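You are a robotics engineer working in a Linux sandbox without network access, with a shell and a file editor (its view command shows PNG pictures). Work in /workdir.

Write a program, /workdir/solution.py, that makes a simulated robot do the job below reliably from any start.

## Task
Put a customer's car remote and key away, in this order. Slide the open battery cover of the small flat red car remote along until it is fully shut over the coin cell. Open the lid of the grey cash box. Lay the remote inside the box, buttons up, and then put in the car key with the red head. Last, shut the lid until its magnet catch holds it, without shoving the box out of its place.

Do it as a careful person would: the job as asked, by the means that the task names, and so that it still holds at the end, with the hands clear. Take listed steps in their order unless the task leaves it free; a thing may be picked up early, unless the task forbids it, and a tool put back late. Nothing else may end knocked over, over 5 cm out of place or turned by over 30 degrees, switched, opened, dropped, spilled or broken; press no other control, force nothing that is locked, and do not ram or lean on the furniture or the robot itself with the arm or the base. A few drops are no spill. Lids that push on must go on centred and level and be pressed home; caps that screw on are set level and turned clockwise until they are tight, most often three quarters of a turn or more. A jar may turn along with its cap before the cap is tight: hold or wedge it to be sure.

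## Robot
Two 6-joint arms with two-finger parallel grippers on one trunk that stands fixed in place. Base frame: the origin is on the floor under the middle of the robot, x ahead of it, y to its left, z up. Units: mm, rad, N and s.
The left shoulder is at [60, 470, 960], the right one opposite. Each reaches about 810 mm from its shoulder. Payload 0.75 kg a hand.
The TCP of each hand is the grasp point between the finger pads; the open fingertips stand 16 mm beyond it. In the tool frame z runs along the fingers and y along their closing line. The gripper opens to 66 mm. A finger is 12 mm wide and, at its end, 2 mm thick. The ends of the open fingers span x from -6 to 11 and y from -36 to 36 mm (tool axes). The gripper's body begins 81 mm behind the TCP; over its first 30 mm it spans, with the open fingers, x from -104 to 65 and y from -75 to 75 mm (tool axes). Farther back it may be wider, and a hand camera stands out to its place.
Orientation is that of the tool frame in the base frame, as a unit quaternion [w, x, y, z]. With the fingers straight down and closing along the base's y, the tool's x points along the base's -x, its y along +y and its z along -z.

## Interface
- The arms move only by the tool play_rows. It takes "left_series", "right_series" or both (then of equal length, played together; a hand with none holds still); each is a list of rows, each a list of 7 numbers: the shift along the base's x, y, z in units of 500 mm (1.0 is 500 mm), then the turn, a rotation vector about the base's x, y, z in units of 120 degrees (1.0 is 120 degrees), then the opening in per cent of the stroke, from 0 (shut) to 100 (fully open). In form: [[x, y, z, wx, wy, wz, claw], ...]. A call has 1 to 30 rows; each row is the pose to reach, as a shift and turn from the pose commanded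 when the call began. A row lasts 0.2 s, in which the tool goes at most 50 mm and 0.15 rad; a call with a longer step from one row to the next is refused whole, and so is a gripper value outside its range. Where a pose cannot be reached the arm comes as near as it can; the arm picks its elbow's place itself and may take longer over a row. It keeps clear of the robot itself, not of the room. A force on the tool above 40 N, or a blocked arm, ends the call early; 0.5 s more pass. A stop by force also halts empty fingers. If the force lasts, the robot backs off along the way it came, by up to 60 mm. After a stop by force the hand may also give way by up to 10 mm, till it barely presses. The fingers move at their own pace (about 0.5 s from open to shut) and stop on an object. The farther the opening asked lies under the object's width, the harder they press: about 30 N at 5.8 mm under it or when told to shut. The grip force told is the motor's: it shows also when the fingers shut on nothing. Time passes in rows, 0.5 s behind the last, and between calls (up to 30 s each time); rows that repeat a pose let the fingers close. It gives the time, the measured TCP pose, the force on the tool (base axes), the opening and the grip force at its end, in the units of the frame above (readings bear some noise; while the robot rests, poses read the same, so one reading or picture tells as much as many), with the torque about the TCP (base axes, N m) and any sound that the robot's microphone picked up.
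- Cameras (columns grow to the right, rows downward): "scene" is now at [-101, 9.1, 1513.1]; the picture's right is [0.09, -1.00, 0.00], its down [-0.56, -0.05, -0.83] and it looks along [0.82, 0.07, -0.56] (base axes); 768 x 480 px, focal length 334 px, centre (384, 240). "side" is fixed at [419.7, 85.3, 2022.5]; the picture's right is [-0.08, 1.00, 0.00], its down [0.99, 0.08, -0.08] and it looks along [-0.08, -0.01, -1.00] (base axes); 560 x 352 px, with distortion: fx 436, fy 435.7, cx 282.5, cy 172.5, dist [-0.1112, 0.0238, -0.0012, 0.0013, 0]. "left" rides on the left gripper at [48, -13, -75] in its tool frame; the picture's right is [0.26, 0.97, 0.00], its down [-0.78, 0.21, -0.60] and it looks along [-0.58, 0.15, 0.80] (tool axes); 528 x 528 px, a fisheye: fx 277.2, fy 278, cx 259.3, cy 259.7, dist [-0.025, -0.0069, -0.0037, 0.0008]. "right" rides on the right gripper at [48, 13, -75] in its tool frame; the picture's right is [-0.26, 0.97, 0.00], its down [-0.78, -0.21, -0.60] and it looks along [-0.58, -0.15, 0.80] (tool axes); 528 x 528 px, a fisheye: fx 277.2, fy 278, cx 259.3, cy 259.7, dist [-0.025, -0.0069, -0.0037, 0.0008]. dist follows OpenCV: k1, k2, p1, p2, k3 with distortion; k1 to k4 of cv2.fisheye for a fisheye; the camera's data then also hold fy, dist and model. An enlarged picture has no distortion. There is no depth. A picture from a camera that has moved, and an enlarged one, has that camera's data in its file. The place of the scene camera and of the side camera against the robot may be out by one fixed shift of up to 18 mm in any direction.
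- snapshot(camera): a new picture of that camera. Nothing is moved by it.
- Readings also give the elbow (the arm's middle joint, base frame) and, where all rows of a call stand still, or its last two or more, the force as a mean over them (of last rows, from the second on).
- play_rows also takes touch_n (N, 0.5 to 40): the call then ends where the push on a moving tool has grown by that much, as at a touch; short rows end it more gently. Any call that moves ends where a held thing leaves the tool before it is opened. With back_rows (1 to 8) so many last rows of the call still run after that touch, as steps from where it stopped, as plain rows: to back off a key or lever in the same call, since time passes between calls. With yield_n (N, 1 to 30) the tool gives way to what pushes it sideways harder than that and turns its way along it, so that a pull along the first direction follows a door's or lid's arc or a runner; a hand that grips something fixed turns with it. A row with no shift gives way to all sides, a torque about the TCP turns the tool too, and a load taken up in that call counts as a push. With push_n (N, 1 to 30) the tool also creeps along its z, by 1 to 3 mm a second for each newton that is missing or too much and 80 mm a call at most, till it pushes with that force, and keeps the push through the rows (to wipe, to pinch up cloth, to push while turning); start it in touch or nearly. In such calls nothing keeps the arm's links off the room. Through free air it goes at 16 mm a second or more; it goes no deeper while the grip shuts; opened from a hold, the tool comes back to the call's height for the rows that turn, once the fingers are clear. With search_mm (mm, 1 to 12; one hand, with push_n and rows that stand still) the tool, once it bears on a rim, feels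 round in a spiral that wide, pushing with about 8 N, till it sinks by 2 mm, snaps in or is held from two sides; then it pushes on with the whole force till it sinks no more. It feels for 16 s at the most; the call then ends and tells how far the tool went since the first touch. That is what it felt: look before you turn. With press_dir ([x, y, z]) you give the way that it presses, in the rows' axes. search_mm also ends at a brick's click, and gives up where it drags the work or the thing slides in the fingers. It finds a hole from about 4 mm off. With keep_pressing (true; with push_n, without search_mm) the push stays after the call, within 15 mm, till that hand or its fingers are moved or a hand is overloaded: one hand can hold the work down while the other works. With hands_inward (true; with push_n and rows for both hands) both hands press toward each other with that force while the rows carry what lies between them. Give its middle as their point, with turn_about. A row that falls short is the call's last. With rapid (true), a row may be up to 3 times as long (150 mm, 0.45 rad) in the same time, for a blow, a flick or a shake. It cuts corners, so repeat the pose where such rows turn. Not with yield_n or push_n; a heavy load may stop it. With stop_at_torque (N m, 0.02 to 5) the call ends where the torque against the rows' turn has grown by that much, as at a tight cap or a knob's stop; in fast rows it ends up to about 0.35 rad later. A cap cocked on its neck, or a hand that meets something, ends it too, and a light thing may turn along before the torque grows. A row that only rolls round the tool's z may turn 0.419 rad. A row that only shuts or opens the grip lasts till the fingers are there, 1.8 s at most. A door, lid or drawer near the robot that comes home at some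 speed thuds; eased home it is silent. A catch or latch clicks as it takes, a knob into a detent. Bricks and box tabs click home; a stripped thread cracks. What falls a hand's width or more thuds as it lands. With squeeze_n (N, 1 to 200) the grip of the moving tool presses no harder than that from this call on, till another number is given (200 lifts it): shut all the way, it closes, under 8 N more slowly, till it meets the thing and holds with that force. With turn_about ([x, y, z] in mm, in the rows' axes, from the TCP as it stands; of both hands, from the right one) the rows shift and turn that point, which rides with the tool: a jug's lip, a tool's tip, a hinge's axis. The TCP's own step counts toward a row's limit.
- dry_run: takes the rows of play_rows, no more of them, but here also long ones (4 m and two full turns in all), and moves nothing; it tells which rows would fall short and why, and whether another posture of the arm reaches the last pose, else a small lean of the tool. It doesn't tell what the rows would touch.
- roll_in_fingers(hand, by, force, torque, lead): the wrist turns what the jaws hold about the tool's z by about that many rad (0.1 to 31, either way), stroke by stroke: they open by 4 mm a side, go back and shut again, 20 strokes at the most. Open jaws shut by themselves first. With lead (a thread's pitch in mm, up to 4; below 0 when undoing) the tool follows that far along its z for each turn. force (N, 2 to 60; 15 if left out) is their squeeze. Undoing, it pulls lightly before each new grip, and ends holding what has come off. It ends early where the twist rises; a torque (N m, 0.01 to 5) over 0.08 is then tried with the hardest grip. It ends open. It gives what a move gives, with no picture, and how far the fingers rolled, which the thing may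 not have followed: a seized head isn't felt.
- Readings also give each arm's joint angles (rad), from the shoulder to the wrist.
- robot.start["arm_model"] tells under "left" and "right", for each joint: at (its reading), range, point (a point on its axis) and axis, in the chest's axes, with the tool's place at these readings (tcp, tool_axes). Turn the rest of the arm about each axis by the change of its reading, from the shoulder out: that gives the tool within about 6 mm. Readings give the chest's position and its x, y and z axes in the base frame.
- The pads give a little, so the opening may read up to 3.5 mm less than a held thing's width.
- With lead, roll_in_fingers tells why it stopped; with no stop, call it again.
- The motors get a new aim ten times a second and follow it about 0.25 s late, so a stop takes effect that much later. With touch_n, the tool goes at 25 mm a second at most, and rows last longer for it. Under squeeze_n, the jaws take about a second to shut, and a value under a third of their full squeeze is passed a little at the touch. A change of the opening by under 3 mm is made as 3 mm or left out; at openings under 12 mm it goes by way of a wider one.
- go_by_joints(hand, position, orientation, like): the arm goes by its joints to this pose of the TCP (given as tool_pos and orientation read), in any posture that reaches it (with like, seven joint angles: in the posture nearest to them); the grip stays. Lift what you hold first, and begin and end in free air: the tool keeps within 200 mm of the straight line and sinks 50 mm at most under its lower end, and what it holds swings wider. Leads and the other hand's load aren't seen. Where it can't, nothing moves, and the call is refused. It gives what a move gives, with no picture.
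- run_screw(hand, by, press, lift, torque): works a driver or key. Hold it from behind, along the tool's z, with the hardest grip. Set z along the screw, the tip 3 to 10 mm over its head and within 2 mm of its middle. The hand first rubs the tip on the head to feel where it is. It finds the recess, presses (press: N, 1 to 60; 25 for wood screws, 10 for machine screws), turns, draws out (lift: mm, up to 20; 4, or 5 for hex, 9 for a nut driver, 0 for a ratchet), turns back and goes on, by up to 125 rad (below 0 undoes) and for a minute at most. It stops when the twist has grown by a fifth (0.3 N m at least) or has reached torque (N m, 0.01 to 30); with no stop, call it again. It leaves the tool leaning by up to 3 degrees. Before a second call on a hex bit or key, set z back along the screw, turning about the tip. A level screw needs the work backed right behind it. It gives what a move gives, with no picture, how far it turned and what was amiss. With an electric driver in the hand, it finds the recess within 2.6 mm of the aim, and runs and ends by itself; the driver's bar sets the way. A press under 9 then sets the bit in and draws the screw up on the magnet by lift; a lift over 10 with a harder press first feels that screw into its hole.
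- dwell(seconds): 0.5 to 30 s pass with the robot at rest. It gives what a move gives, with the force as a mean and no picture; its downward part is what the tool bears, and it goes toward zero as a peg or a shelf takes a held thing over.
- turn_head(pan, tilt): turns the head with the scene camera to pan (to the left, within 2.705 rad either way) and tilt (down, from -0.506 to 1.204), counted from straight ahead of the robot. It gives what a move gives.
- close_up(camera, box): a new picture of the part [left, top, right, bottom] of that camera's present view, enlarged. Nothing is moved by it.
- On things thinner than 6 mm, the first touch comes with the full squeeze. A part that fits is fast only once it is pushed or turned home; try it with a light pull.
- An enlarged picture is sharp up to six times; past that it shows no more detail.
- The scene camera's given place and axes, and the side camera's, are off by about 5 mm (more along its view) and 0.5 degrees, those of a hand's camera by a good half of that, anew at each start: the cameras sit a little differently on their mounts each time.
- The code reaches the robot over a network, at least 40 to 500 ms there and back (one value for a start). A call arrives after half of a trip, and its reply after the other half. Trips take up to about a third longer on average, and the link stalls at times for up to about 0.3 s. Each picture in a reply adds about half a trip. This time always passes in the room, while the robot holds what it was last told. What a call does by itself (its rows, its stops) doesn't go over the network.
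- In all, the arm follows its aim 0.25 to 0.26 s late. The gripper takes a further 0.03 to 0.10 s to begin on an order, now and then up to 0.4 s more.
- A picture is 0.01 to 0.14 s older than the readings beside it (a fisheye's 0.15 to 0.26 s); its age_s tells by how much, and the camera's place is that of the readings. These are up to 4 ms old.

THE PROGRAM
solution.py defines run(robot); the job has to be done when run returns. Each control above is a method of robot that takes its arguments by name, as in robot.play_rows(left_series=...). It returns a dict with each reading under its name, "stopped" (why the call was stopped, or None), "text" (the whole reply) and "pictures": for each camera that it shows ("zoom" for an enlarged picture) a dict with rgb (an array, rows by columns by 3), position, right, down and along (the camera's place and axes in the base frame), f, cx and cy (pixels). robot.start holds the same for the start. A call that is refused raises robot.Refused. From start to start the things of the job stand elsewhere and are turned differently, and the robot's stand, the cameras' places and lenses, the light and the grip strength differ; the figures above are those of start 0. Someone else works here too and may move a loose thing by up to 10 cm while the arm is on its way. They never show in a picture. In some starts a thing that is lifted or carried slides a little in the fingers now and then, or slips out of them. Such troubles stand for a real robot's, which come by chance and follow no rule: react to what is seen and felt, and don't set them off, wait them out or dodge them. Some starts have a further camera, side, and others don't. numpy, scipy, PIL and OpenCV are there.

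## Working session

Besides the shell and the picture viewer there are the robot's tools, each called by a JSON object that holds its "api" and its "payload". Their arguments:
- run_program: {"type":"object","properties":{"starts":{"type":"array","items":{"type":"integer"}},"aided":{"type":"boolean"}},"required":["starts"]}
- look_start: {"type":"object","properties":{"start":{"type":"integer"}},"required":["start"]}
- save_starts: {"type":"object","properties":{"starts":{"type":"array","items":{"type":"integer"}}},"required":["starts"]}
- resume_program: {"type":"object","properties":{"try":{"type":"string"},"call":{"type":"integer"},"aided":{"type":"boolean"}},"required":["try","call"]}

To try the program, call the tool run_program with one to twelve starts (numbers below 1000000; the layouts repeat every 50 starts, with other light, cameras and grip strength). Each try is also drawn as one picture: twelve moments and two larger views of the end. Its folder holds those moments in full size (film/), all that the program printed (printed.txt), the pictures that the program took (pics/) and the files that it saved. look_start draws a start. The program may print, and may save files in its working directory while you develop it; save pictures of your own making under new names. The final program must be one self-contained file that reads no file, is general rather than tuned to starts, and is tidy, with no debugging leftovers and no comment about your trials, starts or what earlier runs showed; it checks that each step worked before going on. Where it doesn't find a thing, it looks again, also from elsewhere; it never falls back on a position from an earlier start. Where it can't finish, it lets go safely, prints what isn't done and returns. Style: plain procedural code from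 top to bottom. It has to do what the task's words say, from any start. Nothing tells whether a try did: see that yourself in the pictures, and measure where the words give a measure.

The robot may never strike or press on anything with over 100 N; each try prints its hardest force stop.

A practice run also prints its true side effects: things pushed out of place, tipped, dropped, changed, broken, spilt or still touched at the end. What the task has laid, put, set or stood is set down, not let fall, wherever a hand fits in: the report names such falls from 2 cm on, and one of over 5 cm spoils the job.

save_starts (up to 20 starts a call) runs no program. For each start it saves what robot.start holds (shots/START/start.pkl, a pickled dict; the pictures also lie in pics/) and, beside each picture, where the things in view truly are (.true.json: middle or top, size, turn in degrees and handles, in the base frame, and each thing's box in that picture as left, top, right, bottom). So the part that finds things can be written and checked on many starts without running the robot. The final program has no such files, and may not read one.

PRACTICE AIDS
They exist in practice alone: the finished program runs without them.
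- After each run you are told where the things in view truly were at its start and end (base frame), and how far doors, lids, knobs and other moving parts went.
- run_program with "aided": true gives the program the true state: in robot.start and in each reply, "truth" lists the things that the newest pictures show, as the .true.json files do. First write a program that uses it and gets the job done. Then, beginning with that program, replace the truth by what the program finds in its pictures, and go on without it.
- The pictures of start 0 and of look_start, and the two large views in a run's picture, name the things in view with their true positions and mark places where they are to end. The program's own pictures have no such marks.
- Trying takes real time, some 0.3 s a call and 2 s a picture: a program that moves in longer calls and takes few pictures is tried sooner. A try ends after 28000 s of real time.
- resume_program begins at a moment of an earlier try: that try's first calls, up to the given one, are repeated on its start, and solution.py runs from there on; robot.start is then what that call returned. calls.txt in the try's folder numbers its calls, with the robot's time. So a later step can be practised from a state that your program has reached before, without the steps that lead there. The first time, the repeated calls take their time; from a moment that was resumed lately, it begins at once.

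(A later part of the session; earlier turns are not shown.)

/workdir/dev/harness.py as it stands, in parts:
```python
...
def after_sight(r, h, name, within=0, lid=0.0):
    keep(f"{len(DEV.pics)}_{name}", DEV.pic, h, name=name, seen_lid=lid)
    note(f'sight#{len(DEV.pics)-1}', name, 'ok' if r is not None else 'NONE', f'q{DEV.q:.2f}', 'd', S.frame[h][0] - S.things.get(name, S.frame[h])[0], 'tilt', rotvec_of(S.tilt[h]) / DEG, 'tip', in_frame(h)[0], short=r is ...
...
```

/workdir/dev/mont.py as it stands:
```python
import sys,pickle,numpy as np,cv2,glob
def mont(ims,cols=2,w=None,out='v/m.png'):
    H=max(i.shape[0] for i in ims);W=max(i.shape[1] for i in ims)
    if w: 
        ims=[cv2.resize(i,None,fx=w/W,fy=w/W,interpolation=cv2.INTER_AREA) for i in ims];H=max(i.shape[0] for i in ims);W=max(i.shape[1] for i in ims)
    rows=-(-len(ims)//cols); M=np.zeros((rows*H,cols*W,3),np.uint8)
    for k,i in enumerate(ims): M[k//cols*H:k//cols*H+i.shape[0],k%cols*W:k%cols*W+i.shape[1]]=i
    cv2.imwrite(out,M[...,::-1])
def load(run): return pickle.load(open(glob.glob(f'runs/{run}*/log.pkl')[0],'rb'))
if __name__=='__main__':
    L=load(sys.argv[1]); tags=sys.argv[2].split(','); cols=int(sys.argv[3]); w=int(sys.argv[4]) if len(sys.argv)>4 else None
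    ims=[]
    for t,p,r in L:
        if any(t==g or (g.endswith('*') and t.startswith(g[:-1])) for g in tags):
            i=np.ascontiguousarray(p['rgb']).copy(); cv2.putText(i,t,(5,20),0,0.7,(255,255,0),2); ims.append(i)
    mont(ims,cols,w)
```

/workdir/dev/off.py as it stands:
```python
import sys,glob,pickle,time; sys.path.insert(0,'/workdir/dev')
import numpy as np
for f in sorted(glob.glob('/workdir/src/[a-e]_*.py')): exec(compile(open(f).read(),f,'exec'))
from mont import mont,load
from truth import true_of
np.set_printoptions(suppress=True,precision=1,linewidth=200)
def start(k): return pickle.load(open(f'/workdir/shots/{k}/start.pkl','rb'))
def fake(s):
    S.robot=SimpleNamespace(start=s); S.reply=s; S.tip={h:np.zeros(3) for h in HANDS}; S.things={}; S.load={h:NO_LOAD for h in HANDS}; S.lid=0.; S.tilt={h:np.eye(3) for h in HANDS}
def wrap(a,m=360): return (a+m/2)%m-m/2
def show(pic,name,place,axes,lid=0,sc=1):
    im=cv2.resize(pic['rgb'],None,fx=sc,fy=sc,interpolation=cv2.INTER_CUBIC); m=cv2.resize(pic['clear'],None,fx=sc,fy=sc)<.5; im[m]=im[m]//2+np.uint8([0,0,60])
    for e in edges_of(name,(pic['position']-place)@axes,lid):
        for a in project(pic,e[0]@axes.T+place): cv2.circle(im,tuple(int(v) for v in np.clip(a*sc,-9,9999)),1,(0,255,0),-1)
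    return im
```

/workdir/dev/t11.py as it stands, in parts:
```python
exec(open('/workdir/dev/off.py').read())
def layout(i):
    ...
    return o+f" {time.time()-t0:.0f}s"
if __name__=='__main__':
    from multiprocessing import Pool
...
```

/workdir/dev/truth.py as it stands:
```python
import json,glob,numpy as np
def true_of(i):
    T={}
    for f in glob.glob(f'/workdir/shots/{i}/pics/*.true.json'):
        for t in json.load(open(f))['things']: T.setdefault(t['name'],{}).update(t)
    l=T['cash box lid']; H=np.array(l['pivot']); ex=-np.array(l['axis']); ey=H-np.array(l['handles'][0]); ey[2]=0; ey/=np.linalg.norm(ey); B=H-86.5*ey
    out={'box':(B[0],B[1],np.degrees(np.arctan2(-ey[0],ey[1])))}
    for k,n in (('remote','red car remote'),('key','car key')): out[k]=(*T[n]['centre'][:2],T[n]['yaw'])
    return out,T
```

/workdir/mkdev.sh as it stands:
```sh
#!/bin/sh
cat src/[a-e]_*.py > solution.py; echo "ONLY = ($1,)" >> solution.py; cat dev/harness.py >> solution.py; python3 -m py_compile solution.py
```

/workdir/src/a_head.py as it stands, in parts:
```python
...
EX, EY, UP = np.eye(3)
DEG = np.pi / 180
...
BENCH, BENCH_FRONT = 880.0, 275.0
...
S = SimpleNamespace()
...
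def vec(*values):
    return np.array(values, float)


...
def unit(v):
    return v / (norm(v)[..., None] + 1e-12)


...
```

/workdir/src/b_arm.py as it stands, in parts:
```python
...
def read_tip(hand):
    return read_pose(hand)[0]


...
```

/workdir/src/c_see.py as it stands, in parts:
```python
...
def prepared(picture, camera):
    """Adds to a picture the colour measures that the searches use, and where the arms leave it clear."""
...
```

{"api": "run_program", "payload": {"starts": [6,1], "aided": true}}

```text
start 6: the program ran to its end; ended at 41 s after 32 calls; force stops 0; side effects: none; picture: runs/026_start6/film.png
truly, at the start (base frame, mm): red car remote battery cover middle [445.0, -147.0, 894.0], slid to 24.0 (shut 0.0, open 24.0); cash box lid middle [518.0, 80.0, 956.0], turned to -0.0 degrees (shut 0.0, open 105.0); red car remote middle [446.0, -147.0, 886.0], turned -84.0 degrees; car key middle [399.0, 161.0, 883.0], turned 99.0 degrees; blister pack middle [451.0, 429.0, 884.0], turned -88.0 degrees; blister pack middle [450.0, 519.0, 884.0], turned -87.0 degrees; blister pack middle [451.0, 609.0, 884.0], turned -91.0 degrees; access card middle [497.0, -372.0, 883.0], turned -91.0 degrees; battery pack middle [520.0, -620.0, 906.0], turned -82.0 degrees; card tray middle [530.0, -320.0, 886.0], turned -90.0 degrees; access card middle [563.0, -372.0, 883.0], turned -89.0 degrees; access card middle [497.0, -268.0, 883.0], turned -91.0 degrees; battery pack middle [510.0, -730.0, 906.0], turned -95.0 degrees; red car remote unlock button middle [423.0, -159.0, 896.0], slid to -0.0 (shut 0.0, open 2.0); access card middle [563.0, -268.0, 883.0], turned -90.0 degrees; red car remote lock button middle [421.0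, -140.0, 896.0], slid to -0.0 (shut 0.0, open 2.0)
truly, at the end (base frame, mm): red car remote battery cover middle [461.0, -147.0, 894.0], slid to 0.0 (shut 0.0, open 24.0); cash box lid middle [518.0, 80.0, 956.0], turned to -0.0 degrees (shut 0.0, open 105.0); red car remote middle [439.0, -149.0, 886.0], turned -84.0 degrees; car key middle [399.0, 161.0, 883.0], turned 99.0 degrees; blister pack middle [451.0, 429.0, 884.0], turned -88.0 degrees; blister pack middle [450.0, 519.0, 884.0], turned -87.0 degrees; blister pack middle [451.0, 609.0, 884.0], turned -91.0 degrees; access card middle [497.0, -372.0, 883.0], turned -91.0 degrees; battery pack middle [520.0, -620.0, 906.0], turned -82.0 degrees; card tray middle [530.0, -320.0, 886.0], turned -90.0 degrees; access card middle [563.0, -372.0, 883.0], turned -89.0 degrees; access card middle [497.0, -268.0, 883.0], turned -91.0 degrees; red car remote unlock button middle [416.0, -161.0, 896.0], slid to -0.0 (shut 0.0, open 2.0); battery pack middle [510.0, -730.0, 906.0], turned -95.0 degrees; access card middle [563.0, -268.0, 883.0], turned -90.0 degrees; red car remote lock button middle [414.0, -142.0, 896.0], slid to -0.0 (shut 0.0, open 2.0)
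truly, parts that move: red car remote battery cover slides from 0 (shut) to 24 (open) mm: 24 at the start, -0 to 24 on the way, 0 at the end; cash box lid turns from 0 (shut) to 105 (open) degrees: -0 at the start, -0 to -0 on the way, -0 at the end; red car remote unlock button slides from 0 (shut) to 2 (open) mm: -0 at the start, -0 to -0 on the way, -0 at the end; red car remote lock button slides from 0 (shut) to 2 (open) mm: -0 at the start, -0 to -0 on the way, -0 at the end; electronics bench cards drawer slides from 0 (shut) to 330 (open) mm: 0 at the start, 0 to 0 on the way, 0 at the end
10 cover 24.0; 20 cover 3.9; 27 HEARD thud; 35 cover 0.0; 36 == shutting the battery cover True

start 1: the program ran to its end; ended at 62 s after 35 calls; force stops 0; side effects: none; picture: runs/026_start1/film.png
truly, at the start (base frame, mm): red car remote battery cover middle [336.0, -190.0, 894.0], slid to 24.0 (shut 0.0, open 24.0); cash box lid middle [438.0, -19.0, 956.0], turned to -0.0 degrees (shut 0.0, open 105.0); red car remote middle [335.0, -191.0, 886.0], turned 139.0 degrees; car key middle [311.0, 208.0, 883.0], turned -104.0 degrees; blister pack middle [450.0, 470.0, 884.0], turned -87.0 degrees; blister pack middle [451.0, 379.0, 884.0], turned -88.0 degrees; red car remote unlock button middle [343.0, -166.0, 896.0], slid to -0.0 (shut 0.0, open 2.0); blister pack middle [450.0, 560.0, 884.0], turned -90.0 degrees; red car remote lock button middle [358.0, -179.0, 896.0], slid to -0.0 (shut 0.0, open 2.0); coin cell middle [321.0, -208.0, 890.0], turned 139.0 degrees; cash box middle [438.0, -17.0, 906.0], turned -10.0 degrees; access card middle [497.0, -318.0, 883.0], turned -91.0 degrees; card tray middle [530.0, -370.0, 886.0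], turned -90.0 degrees; access card middle [563.0, -318.0, 883.0], turned -90.0 degrees; access card middle [497.0, -422.0, 883.0], turned -91.0 degrees
truly, at the end (base frame, mm): red car remote battery cover middle [323.0, -206.0, 894.0], slid to 0.0 (shut 0.0, open 24.0); cash box lid middle [438.0, -19.0, 956.0], turned to -0.0 degrees (shut 0.0, open 105.0); red car remote middle [338.0, -189.0, 886.0], turned 139.0 degrees; cash box top [438.0, -17.0, 884.0], turned -10.0 degrees; car key middle [311.0, 208.0, 883.0], turned -104.0 degrees; blister pack middle [450.0, 470.0, 884.0], turned -87.0 degrees; blister pack middle [451.0, 379.0, 884.0], turned -88.0 degrees; blister pack middle [450.0, 560.0, 884.0], turned -90.0 degrees; access card middle [497.0, -422.0, 883.0], turned -91.0 degrees; access card middle [497.0, -318.0, 883.0], turned -91.0 degrees; card tray middle [530.0, -370.0, 886.0], turned -90.0 degrees; access card middle [563.0, -422.0, 883.0], turned -89.0 degrees; coin cell middle [324.0, -206.0, 890.0], turned 140.0 degrees; battery pack middle [520.0, -670.0, 906.0], turned -82.0 degrees; red car remote lock button middle [361.0, -177.0, 896.0], slid to -0.0 (shut 0.0, open 2.0); access card middle [563.0, -318.0, 883.0], turned -90.0 degrees
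truly, parts that move: red car remote battery cover slides from 0 (shut) to 24 (open) mm: 24 at the start, -0 to 24 on the way, 0 at the end; cash box lid turns from 0 (shut) to 105 (open) degrees: -0 at the start, -0 to -0 on the way, -0 at the end; red car remote unlock button slides from 0 (shut) to 2 (open) mm: -0 at the start, -0 to -0 on the way, -0 at the end; red car remote lock button slides from 0 (shut) to 2 (open) mm: -0 at the start, -0 to -0 on the way, -0 at the end; electronics bench cards drawer slides from 0 (shut) to 330 (open) mm: 0 at the start, 0 to 0 on the way, 0 at the end
18 cover 24.0; 31 cover 3.9; 40 HEARD thud; 52 cover 0.0; 54 == shutting the battery cover True
```

```bash
cd /workdir; cut -c1-170 runs/026_start1/log.txt; sh mkdev.sh 1
```

```text
    6  travel r e [-1.9 -2.9  7.8] q [0.0, -0.14, 1.39, 0.0, 1.89, 0.0]
    6 survey#0 {'b': [425, -11, -10], 'r': [326, -188, 139], 'k': [304, 235, -104]} lid 0 | lid -0.0 piv [453.0, 68.0, 934.0] cov 24.0 rem [335.0, -191.0, 886.0] key [311
   16  travel r e [-6.3 -1.  -7.4] q [0.82, 0.18, 1.59, 0.01, 1.25, -1.62]
   16 sight#1 remote ok q0.97 d [ 4.4 -6.1 -2.9] tilt [2.9 4.7 0. ] tip [ 11.   17.3 100.4]
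   18  move r at [ 3.8 19.5 54.7] w66.0 g0 F[ 1 -2  7] e [ 3.8  3.1 -0.3]
   18 sight#2 remote ok q0.83 d [ 4.3 -3.7 -2. ] tilt [2.8 3.6 0. ] tip [ 1.8 21.3 53.8]
   18 cover 24.0
   22  move r at [ 0.8 -1.3 30.4] w0.0 g16 F[ 0 10  0] e [ 0.8 -1.5  0.4]
   22 sight#4 remote ok q0.99 d [ 5.5 -3.1 -0.9] tilt [1.9 5.6 0. ] tip [ 1.3 -0.1 29.3]
   24  move r at [ 0.8  2.6 20.1] w0.0 g16 F[ 2 13 -2] e [0.8 2.6 0.1]
   26  move r at [-0.8  0.7 14.3] w0.0 g16 F[-1  3 12] e [-0.8  0.7 -0.7]
   28  move r at [-1.3 23.3 14.3] w0.0 g16 F[  0 -15   3] e [-1.3  0.3 -0.7]
   30  move r at [-2.2 24.6 40.8] w0.0 g16 F[ 0  2 -8] e [-0.9  1.3  1.5]
   31  move r at [-1.7 17.3 54.9] w66.0 g0 F[ 1 15 -4] e [-1.7  0.8 -0.1]
   31 sight#5 remote ok q0.81 d [ 1.5 -4.7 -2.2] tilt [1.9 2.5 0. ] tip [-3.7 13.4 56.2]
   31 cover 3.9
   34  move r at [-1.1 20.7 30.9] w49.9 g0 F[ -1 -15   0] e [-1.1 -1.4  2.9]
   34 sight#7 remote ok q0.89 d [ 2.8 -6.3 -3.1] tilt [1.8 2.6 0. ] tip [ 0.9 20.4 31.8]
   36  move r at [-0.1 22.1 17.5] w49.9 g0 F[ 0 -3  7] e [-0.1  0.1  0.5]
   38  move r at [-0.1 23.9 10.6] w49.9 g0 F[ 0  3 14] e [-0.1  1.9  0.6]
   40  stay r at [-0.2 23.9 10.5] w50.1 g0 F[ 0 -5  8]
   40 HEARD thud
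   47  stay r at [-0.2 24.3 11.7] w30.1 g20 F[0 0 7]
   49  stay r at [-0.7 24.8 11.1] w46.4 g0 F[-1 -3 -2]
   51  move r at [-0.8 24.8 35.8] w46.4 g0 F[ -1   1 -10] e [-0.1  0.1 -0.3]
   52  move r at [ 0.  15.4 56.2] w66.0 g0 F[ 2  9 -6] e [ 0.  -1.   1.2]
   52 sight#8 remote ok q0.87 d [ 7.2 -2.4 -3.3] tilt [2.8 3.7 0. ] tip [ 0.6 21.3 56.4]
   52 cover 0.0
   54  move r at [-0.  22.1 94.3] w66.0 g0 F[ 0  1 -9] e [-0.7 -1.1 -2.1]
   54 == shutting the battery cover True
   62  travel r e [ 3.5 -4.   2.2] q [0.0, -0.14, 1.39, 0.0, 1.89, 0.0]
```

{"api": "run_program", "payload": {"starts": [4,9], "aided": true}}

```text
start 4: the program ran to its end; ended at 396 s after 176 calls; force stops 0; side effects: none; picture: runs/027_start4/film.png
truly, at the start (base frame, mm): red car remote battery cover middle [399.0, -168.0, 894.0], slid to 24.0 (shut 0.0, open 24.0); cash box lid middle [412.0, 14.0, 956.0], turned to -0.0 degrees (shut 0.0, open 105.0); red car remote middle [398.0, -169.0, 886.0], turned 153.0 degrees; cash box top [413.0, 16.0, 884.0], turned -20.0 degrees; car key middle [501.0, 225.0, 883.0], turned 71.0 degrees; blister pack middle [450.0, 469.0, 884.0], turned -87.0 degrees; blister pack middle [451.0, 559.0, 884.0], turned -91.0 degrees; blister pack middle [451.0, 379.0, 884.0], turned -88.0 degrees; access card middle [497.0, -422.0, 883.0], turned -91.0 degrees; access card middle [497.0, -318.0, 883.0], turned -91.0 degrees; card tray middle [530.0, -370.0, 886.0], turned -90.0 degrees; access card middle [563.0, -422.0, 883.0], turned -89.0 degrees; battery pack middle [520.0, -670.0, 906.0], turned -82.0 degrees; coin cell middle [388.0, -189.0, 890.0], turned 153.0 degrees; access card middle [563.0, -318.0, 883.0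], turned -90.0 degrees; red car remote lock button middle [418.0, -152.0, 896.0], slid to -0.0 (shut 0.0, open 2.0)
truly, at the end (base frame, mm): red car remote battery cover middle [399.0, -168.0, 894.0], slid to 24.0 (shut 0.0, open 24.0); cash box lid middle [462.0, 12.0, 956.0], turned to -0.0 degrees (shut 0.0, open 105.0); red car remote middle [398.0, -169.0, 886.0], turned 153.0 degrees; cash box top [463.0, 14.0, 884.0], turned -17.0 degrees; car key middle [501.0, 225.0, 883.0], turned 71.0 degrees; blister pack middle [450.0, 469.0, 884.0], turned -87.0 degrees; blister pack middle [451.0, 559.0, 884.0], turned -91.0 degrees; blister pack middle [451.0, 379.0, 884.0], turned -88.0 degrees; access card middle [497.0, -422.0, 883.0], turned -91.0 degrees; access card middle [497.0, -318.0, 883.0], turned -91.0 degrees; card tray middle [530.0, -370.0, 886.0], turned -90.0 degrees; access card middle [563.0, -422.0, 883.0], turned -89.0 degrees; battery pack middle [520.0, -670.0, 906.0], turned -82.0 degrees; coin cell middle [388.0, -189.0, 890.0], turned 153.0 degrees; access card middle [563.0, -318.0, 883.0], turned -90.0 degrees; red car remote lock button middle [418.0, -152.0, 896.0], slid to -0.0 (shut 0.0, open 2.0)
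truly, parts that move: red car remote battery cover slides from 0 (shut) to 24 (open) mm: 24 at the start, 24 to 24 on the way, 24 at the end; cash box lid turns from 0 (shut) to 105 (open) degrees: -0 at the start, -0 to 0.2 on the way, -0 at the end; red car remote lock button slides from 0 (shut) to 2 (open) mm: -0 at the start, -0 to -0 on the way, -0 at the end; red car remote unlock button slides from 0 (shut) to 2 (open) mm: -0 at the start, -0 to -0 on the way, -0 at the end; electronics bench cards drawer slides from 0 (shut) to 330 (open) mm: 0 at the start, 0 to 0 on the way, 0 at the end; label printer print button slides from 0 (shut) to 2 (open) mm: -0 at the start, -0 to -0 on the way, -0 at the end
Not done: opening the box (five attempts failed).
29 hold_box l True lid -0.0 piv [446.0, 95.0, 935.0]; 38 sight#4 box NONE q0.73 d [0. 0. 0.] tilt [0. 0. 0.] tip [ -23.9 -119.2  128.5]; 38 break_catch r False lid -0.0 piv [446.0, 95.0, 935.0]; 38 == opening the box False; 92 hold_box l True lid -0.0 piv [450.0, 95.0, 935.0]; 102 sight#10 box NONE q0.68 d [0. 0. 0.] tilt [0. 0. 0.] tip [ -25.7 -119.9  119.7]; 102 break_catch r False lid -0.0 piv [450.0, 95.0, 935.0]; 102 == opening the box False; 155 hold_box l True lid -0.0 piv [457.0, 95.0, 935.0]; 176 break_catch r True lid -0.0 piv [462.0, 105.0, 935.0]; 188 sight#20 box NONE q0.38 d [36.5 21.9 -1.8] tilt [ 0.9 -3.2  0. ] tip [-145.5  -12.9  106. ]; 188 ajar -0.0; 188 == opening the box False; 264 hold_box l True lid -0.0 piv [477.0, 100.0, 935.0]; 275 sight#29 box NONE q0.39 d [  1.8 -41.4  -0.7] tilt [-1.  -1.1  0. ] tip [ -29.  -104.9   76. ]; 283 break_catch r True lid -0.0 piv [477.0, 100.0, 935.0]; 296 ajar -0.0; 296 == opening the box False; 362 hold_box l True lid -0.0 piv [488.0, 97.0, 935.0]; 370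 sight#39 box NONE q0.33 d [0. 0. 0.] tilt [0. 0. 0.] tip [ -35.2 -119.5  121.2]; 370 break_catch r False lid -0.0 piv [488.0, 97.0, 935.0]; 370 == opening the box False

start 9: the program ran to its end; ended at 289 s after 149 calls; force stops 0; side effects: none; picture: runs/027_start9/film.png
truly, at the start (base frame, mm): red car remote battery cover middle [335.0, -114.0, 894.0], slid to 24.0 (shut 0.0, open 24.0); cash box lid middle [518.0, 30.0, 956.0], turned to -0.0 degrees (shut 0.0, open 105.0); red car remote middle [334.0, -114.0, 886.0], turned 73.0 degrees; car key middle [479.0, 245.0, 883.0], turned -80.0 degrees; blister pack middle [450.0, 469.0, 884.0], turned -87.0 degrees; blister pack middle [451.0, 559.0, 884.0], turned -91.0 degrees; blister pack middle [451.0, 379.0, 884.0], turned -88.0 degrees; access card middle [497.0, -422.0, 883.0], turned -91.0 degrees; access card middle [497.0, -318.0, 883.0], turned -91.0 degrees; card tray middle [530.0, -370.0, 886.0], turned -90.0 degrees; access card middle [563.0, -422.0, 883.0], turned -89.0 degrees; battery pack middle [520.0, -670.0, 906.0], turned -82.0 degrees; access card middle [563.0, -318.0, 883.0], turned -90.0 degrees; red car remote lock button middle [354.0, -130.0, 896.0], slid to -0.0 (shut 0.0, open 2.0); red car remote unlock button middle [360.0, -112.0, 896.0], slid to -0.0 (shut 0.0, open 2.0)
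truly, at the end (base frame, mm): red car remote battery cover middle [335.0, -114.0, 894.0], slid to 24.0 (shut 0.0, open 24.0); cash box lid middle [532.0, 52.0, 956.0], turned to -0.0 degrees (shut 0.0, open 105.0); red car remote middle [334.0, -114.0, 886.0], turned 73.0 degrees; car key middle [479.0, 245.0, 883.0], turned -80.0 degrees; blister pack middle [450.0, 469.0, 884.0], turned -87.0 degrees; blister pack middle [451.0, 559.0, 884.0], turned -91.0 degrees; blister pack middle [451.0, 379.0, 884.0], turned -88.0 degrees; access card middle [497.0, -422.0, 883.0], turned -91.0 degrees; access card middle [497.0, -318.0, 883.0], turned -91.0 degrees; card tray middle [530.0, -370.0, 886.0], turned -90.0 degrees; access card middle [563.0, -422.0, 883.0], turned -89.0 degrees; battery pack middle [520.0, -670.0, 906.0], turned -82.0 degrees; access card middle [563.0, -318.0, 883.0], turned -90.0 degrees; red car remote lock button middle [354.0, -130.0, 896.0], slid to -0.0 (shut 0.0, open 2.0)
truly, parts that move: red car remote battery cover slides from 0 (shut) to 24 (open) mm: 24 at the start, 24 to 24 on the way, 24 at the end; cash box lid turns from 0 (shut) to 105 (open) degrees: -0 at the start, -0 to -0 on the way, -0 at the end; red car remote lock button slides from 0 (shut) to 2 (open) mm: -0 at the start, -0 to -0 on the way, -0 at the end; red car remote unlock button slides from 0 (shut) to 2 (open) mm: -0 at the start, -0 to -0 on the way, -0 at the end; heat sealer arm turns from 0 (shut) to 28 (open) degrees: -0 at the start, -0 to -0 on the way, -0 at the end; electronics bench cards drawer slides from 0 (shut) to 330 (open) mm: 0 at the start, 0 to 0 on the way, 0 at the end; label printer print button slides from 0 (shut) to 2 (open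) mm: -0 at the start, -0 to -0 on the way, -0 at the end
Not done: opening the box (five attempts failed).
47 hold_box l False lid -0.0 piv [622.0, 23.0, 935.0]; 47 == opening the box False; 92 hold_box r True lid -0.0 piv [621.0, 30.0, 935.0]; 98 sight#11 box NONE q0.89 d [0. 0. 0.] tilt [0. 0. 0.] tip [  25.9 -121.8  121.5]; 98 break_catch l False lid -0.0 piv [621.0, 31.0, 935.0]; 98 == opening the box False; 148 hold_box r True lid -0.0 piv [620.0, 40.0, 935.0]; 154 sight#18 box NONE q1.00 d [0. 0. 0.] tilt [0. 0. 0.] tip [  23.9 -122.   121.1]; 154 break_catch l False lid -0.0 piv [620.0, 40.0, 935.0]; 154 == opening the box False; 189 sight#22 box NONE q0.36 d [ 10.9 -43.3   3.8] tilt [1.6 0.6 0. ] tip [ 99.7 -99.   71.9]; 199 sight#23 box NONE q0.36 d [ 10.9 -43.3   3.8] tilt [1.6 0.6 0. ] tip [  99.9 -100.1   72.7]; 209 sight#24 box NONE q0.36 d [ 10.9 -43.3   3.8] tilt [1.6 0.6 0. ] tip [ 97.8 -99.5  71.3]; 218 hold_box r False lid -0.0 piv [619.0, 40.0, 934.0]; 218 == opening the box False; 247 sight#28 box NONE q0.28 d [  5.  -28.4   3.3] tilt [ 1.3 -2.5  0. ] tip [  97.1 -101.7   73.4]; 257 sight#29 box NONE q0.22 d [  5.  -28.4   3.3] tilt [ 1.3 -2.5  0. ] tip [101.2 -97.9  71.3]; 267 sight#30 box NONE q0.25 d [  5.  -28.4   3.3] tilt [ 1.3 -2.5  0. ] tip [ 98.8 -99.3  70.6]; 275 hold_box r False lid -0.0 piv [619.0, 40.0, 934.0]; 275 == opening the box False
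```

```bash
cd /workdir; cat > dev/vs.py <<'E'
exec(open('/workdir/dev/off.py').read())
def runlog(run): return pickle.load(open(glob.glob(f'/workdir/runs/{run}*/log.pkl')[0],'rb'))
def restore(entry):
    tag,p,r=entry; fake(r); S.tip=r['tip']; S.things=r['things']; S.lid=r['lid']; return prepared(p,r['hand'] or 'scene'),r
def true_box(r):
    l=r['T']['cash box lid']; ex=-vec(*l['axis']); ex=unit(ex*(1,1,0)); ey=np.cross(UP,ex); H=vec(*l['pivot'])
    return vec(*(H-86.5*ey)[:2],BENCH),np.column_stack([ex,ey,UP]),l['now']*DEG
if __name__=='__main__':
    ims=[]
    for a in sys.argv[2:]:
        run,ks=a.split(':'); L=runlog(run)
        for k in ks.split(','):
            p,r=restore(L[int(k)]); h=r['hand']
            if h and 'name' in r:
                tip=read_tip(h); pl,ax=r['frame']; t=r['tilt']; im=show(p,r['name'],tip+t@(pl-tip),t@ax,r['seen_lid'])
            else: im=p['rgb'].copy()
            cv2.putText(im,L[int(k)][0],(5,25),0,0.9,(255,255,0),2); ims.append(im)
    mont(ims,min(len(ims),4),int(sys.argv[1]))
E
python3 dev/vs.py 400 027_start4:1,2,4,16,17,20 027_start9:1,2,11,21,22,27
```

```text
(no output)
```

View /workdir/v/m.png

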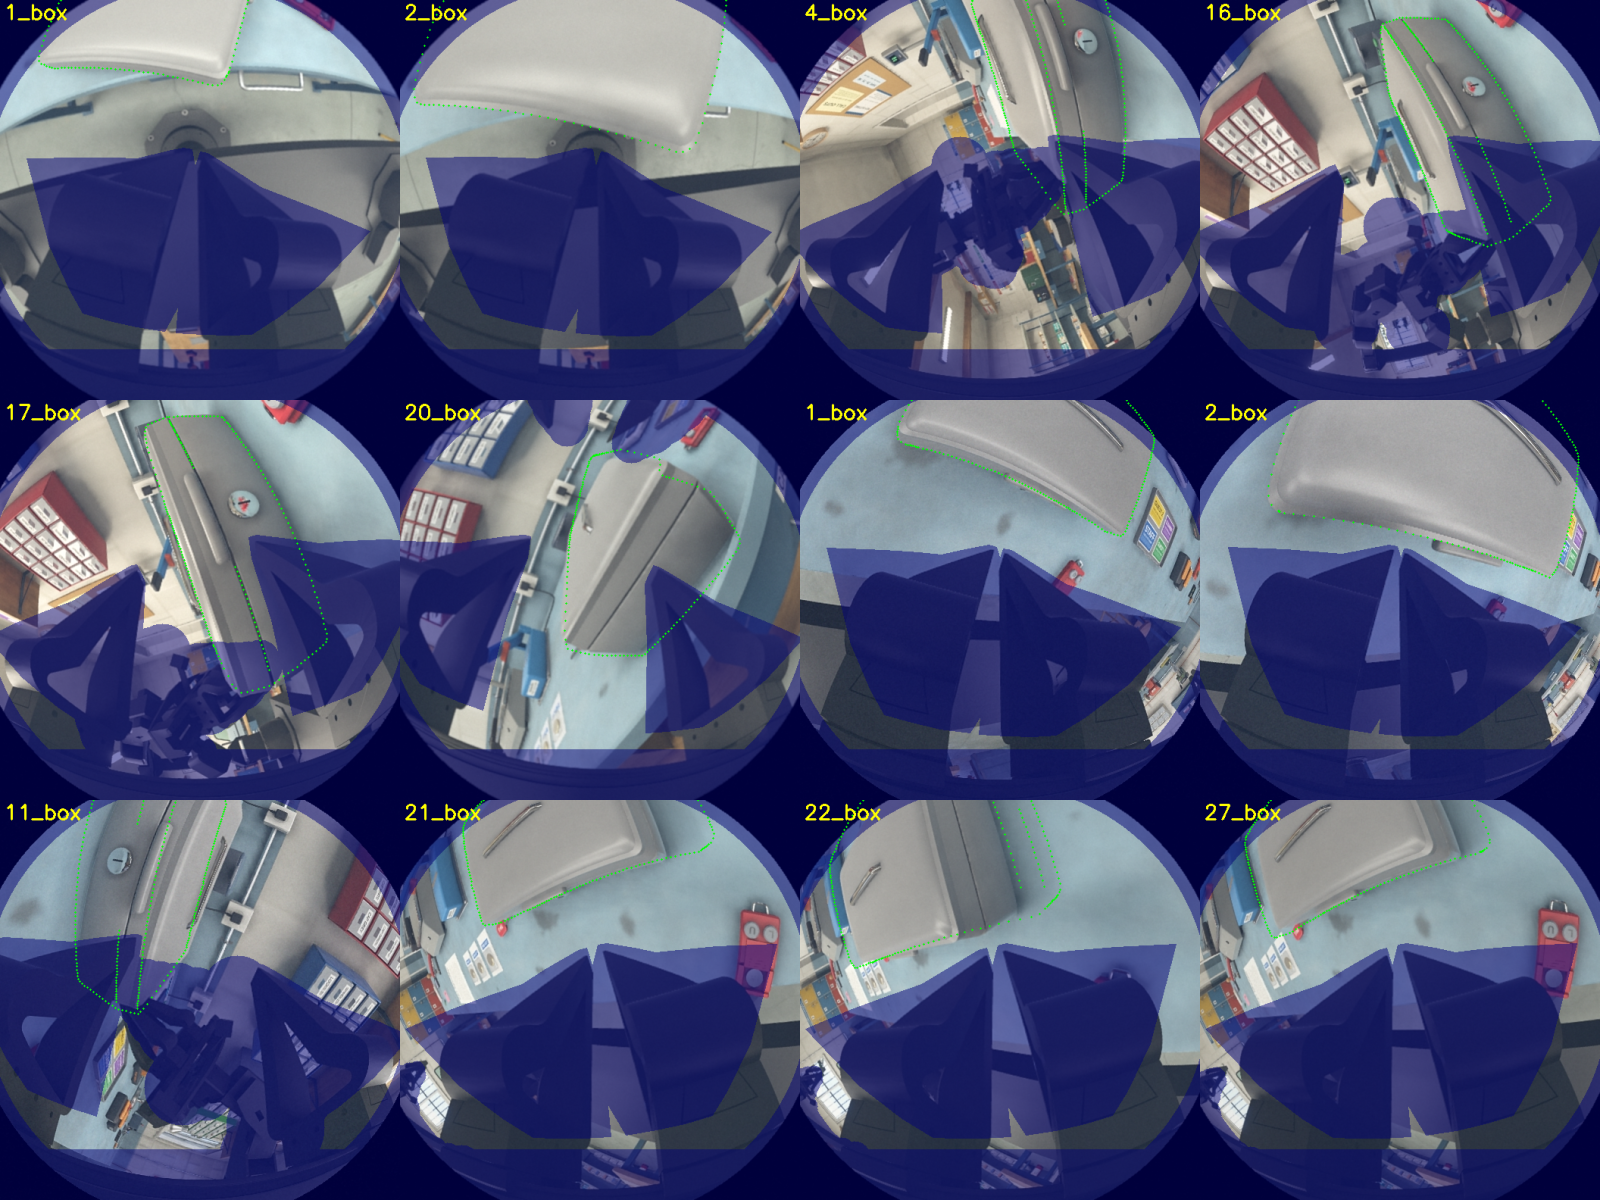

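```bash
cd /workdir; sed -n '1,14p' runs/027_start4/log.txt | cut -c1-150; echo; sed -n '2,36p' runs/027_start9/log.txt | grep -v travel| cut -c1-140
```

```text
    1 survey#0 {'b': [393, 5, -20], 'r': [384, -181, 152], 'k': [477, 193, 70]} lid 0 | lid -0.0 piv [443.0, 97.0, 934.0] cov 24.0 rem [398.0, -169.0,
    1 plan 0.9 left hold [-129.9  -35.    -1. ] [ 2.1 -0.  -9.8] tab -23.0 [ 0.   9.8 -2.1] way [ -1.  -1. 140.] [0. 5. 0. 0.]
    1 plan 0.9 left hold [-129.9  -35.    -1. ] [ 2.1 -0.  -9.8] tab -23.0 [ 0.   9.8 -2.1] way [ -1.  -1. 140.] [0. 5. 0. 0.]
   19  travel l e [-0.2 -4.2 -0.5] q [-1.28, 0.5, 1.09, 0.17, 1.43, 2.2]
   19 sight#1 box ok q0.81 d [24.5 22.7  1.4] tilt [0.5 1.2 0. ] tip [-174.1  -68.1  127.1]
   21  move l at [-139.4  -34.9   71. ] w6.0 g0 F[ 2 -4  6] e [0.5 0.1 0.1]
   21 sight#2 box ok q0.73 d [24.7 22.4 -0.1] tilt [0.2 1.3 0. ] tip [-139.8  -33.8   72.6]
   23  move l at [-127.1  -36.3   67.4] w6.0 g0 F[-15  13  -3] e [ 1.8 -1.3  2.5]
   27  move l at [-126.   -37.3   48.6] w6.1 g0 F[ 4 -6 14] e [ 0.9 -2.3  3.7]
   29  stay l at [-125.8  -37.    48.7] w5.8 g0 F[-6  1 20]
   29 hold_box l True lid -0.0 piv [446.0, 95.0, 935.0]
   38  travel r e [-0.6  0.9 -0.8] q [0.72, 0.14, 2.2, 2.34, 0.7, 2.13]
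   38 sight#4 box NONE q0.73 d [0. 0. 0.] tilt [0. 0. 0.] tip [ -23.9 -119.2  128.5]
   38 break_catch r False lid -0.0 piv [446.0, 95.0, 935.0]

    1 plan 1.4 left hold [-59.6 -88.9  -1.1] [ 3.3  2.3 -9.1] tab 23.0 [-3.3  9.2 -2.1] way [ -1.  -1. 110.] [  0.   5.   0. -20.]
    1 plan 1.4 left hold [-59.6 -88.9  -1.1] [ 3.3  2.3 -9.1] tab 23.0 [-3.3  9.2 -2.1] way [ -1.  -1. 110.] [  0.   5.   0. -20.]
   16 sight#1 box ok q0.78 d [10.5 -6.2 -3.5] tilt [-0.5 -3.8  0. ] tip [ -49.6 -134.6  132.1]
   18  move l at [-60.5 -98.2  72.2] w5.2 g0 F[3 3 7] e [-0.9  0.6  1.3]
   18 sight#2 box ok q0.73 d [ 8.4 -4.7 -4.3] tilt [-0.1 -4.   0. ] tip [-59.6 -95.9  73. ]
   20  move l at [-59.  -86.5  67.7] w5.2 g0 F[-10 -16   0] e [0.6 1.3 2.7]
   23  move l at [-53.8 -84.7  56. ] w4.4 g0 F[ 9  6 16] e [ 5.8  1.2 11.1]
   25  stay l at [-65.8 -89.8  27.4] w5.2 g0 F[-5 -5  1]
   26  move l at [ -67.1 -106.4   37. ] w5.2 g0 F[12 14 -1] e [-1.4 -2.6 -0.4]
   28  move l at [-60.4 -98.4  73.4] w5.2 g0 F[ -1  -2 -10] e [-0.8  0.4  2.5]
   28 sight#3 box ok q0.74 d [12.2 -5.3 -4.5] tilt [-0.4 -3.8  0. ] tip [ -58.8 -103.4   73.6]
   30  move l at [-59.1 -87.6  64.5] w5.2 g0 F[ -9 -17  -2] e [ 0.5 -1.8 -0.4]
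   33  move l at [-56.5 -82.1  56.3] w4.4 g0 F[ 4  0 14] e [ 3.1  1.8 11.4]
   35  stay l at [-68.  -86.4  28.5] w5.2 g0 F[3 2 4]
   36  move l at [ -69.  -100.7   38.5] w5.2 g0 F[ 9 12 -4] e [-0.9 -0.3 -0. ]
   38  move l at [-58.7 -99.9  70.7] w5.2 g0 F[ -2  -1 -10] e [ 0.9 -1.1 -0.2]
   38 sight#4 box ok q0.66 d [17.9 -5.  -4.6] tilt [-0.4 -3.9  0. ] tip [ -55.  -107.    70.9]
   40  move l at [-58.9 -84.4  64.5] w5.2 g0 F[-10 -18  -3] e [ 0.7 -0.6 -0.5]
   43  move l at [-57.1 -80.   56.3] w4.4 g0 F[ 4  1 14] e [ 2.5  1.9 11.4]
   45  stay l at [-67.1 -85.   27.3] w5.2 g0 F[1 1 4]
   47  move l at [-67.2 -99.   37.3] w5.2 g0 F[ 8 12 -4] e [-0.1  0.   0. ]
   47 hold_box l False lid -0.0 piv [622.0, 23.0, 935.0]
   47 == opening the box False
   48  stay l at [-67.2 -99.2  37.4] w18.9 g0 F[3 4 1]
   51  move l at [-70.9 -99.7 116. ] w18.9 g0 F[  0  -2 -10] e [-0.8  1.6 -0.7]
   61 survey#6 {'b': [520, 20, -94], 'r': [320, -125, 73], 'k': [456, 256, -79]} lid 0 | lid -0.0 piv [622.0, 23.0, 935.0] cov 24.0 rem [334
   61 plan 2.2 right hold [ 59.4 -88.8  -1.1] [-4.8  2.4 -8.4] tab -23.0 [ 3.3  9.2 -2.1] way [  1.   1. 110.] [  0.  25.   0. -20.]
   61 plan 2.6 right hold [129.9 -59.8  -1.1] [-2.2  1.7 -9.6] tab 23.0 [ 0.   9.8 -2.1] way [  1.   1. 140.] [  0.   5.   0. -20.]
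   72 sight#7 box ok q0.92 d [21.6  3.9 -3.8] tilt [-2.3  0.4  0. ] tip [161.9 -80.  132.8]
   74  move r at [140.7 -57.5  72.6] w6.3 g0 F[ 15 -13  -3] e [0.8 2.3 1.6]
   74 sight#8 box ok q0.98 d [21.2  5.8 -2.7] tilt [-1.8 -0.1  0. ] tip [142.4 -57.2  71.4]
   76  move r at [127.5 -59.6  66.5] w6.3 g0 F[ 14 -11  -2] e [-1.4  0.2  1.6]
```

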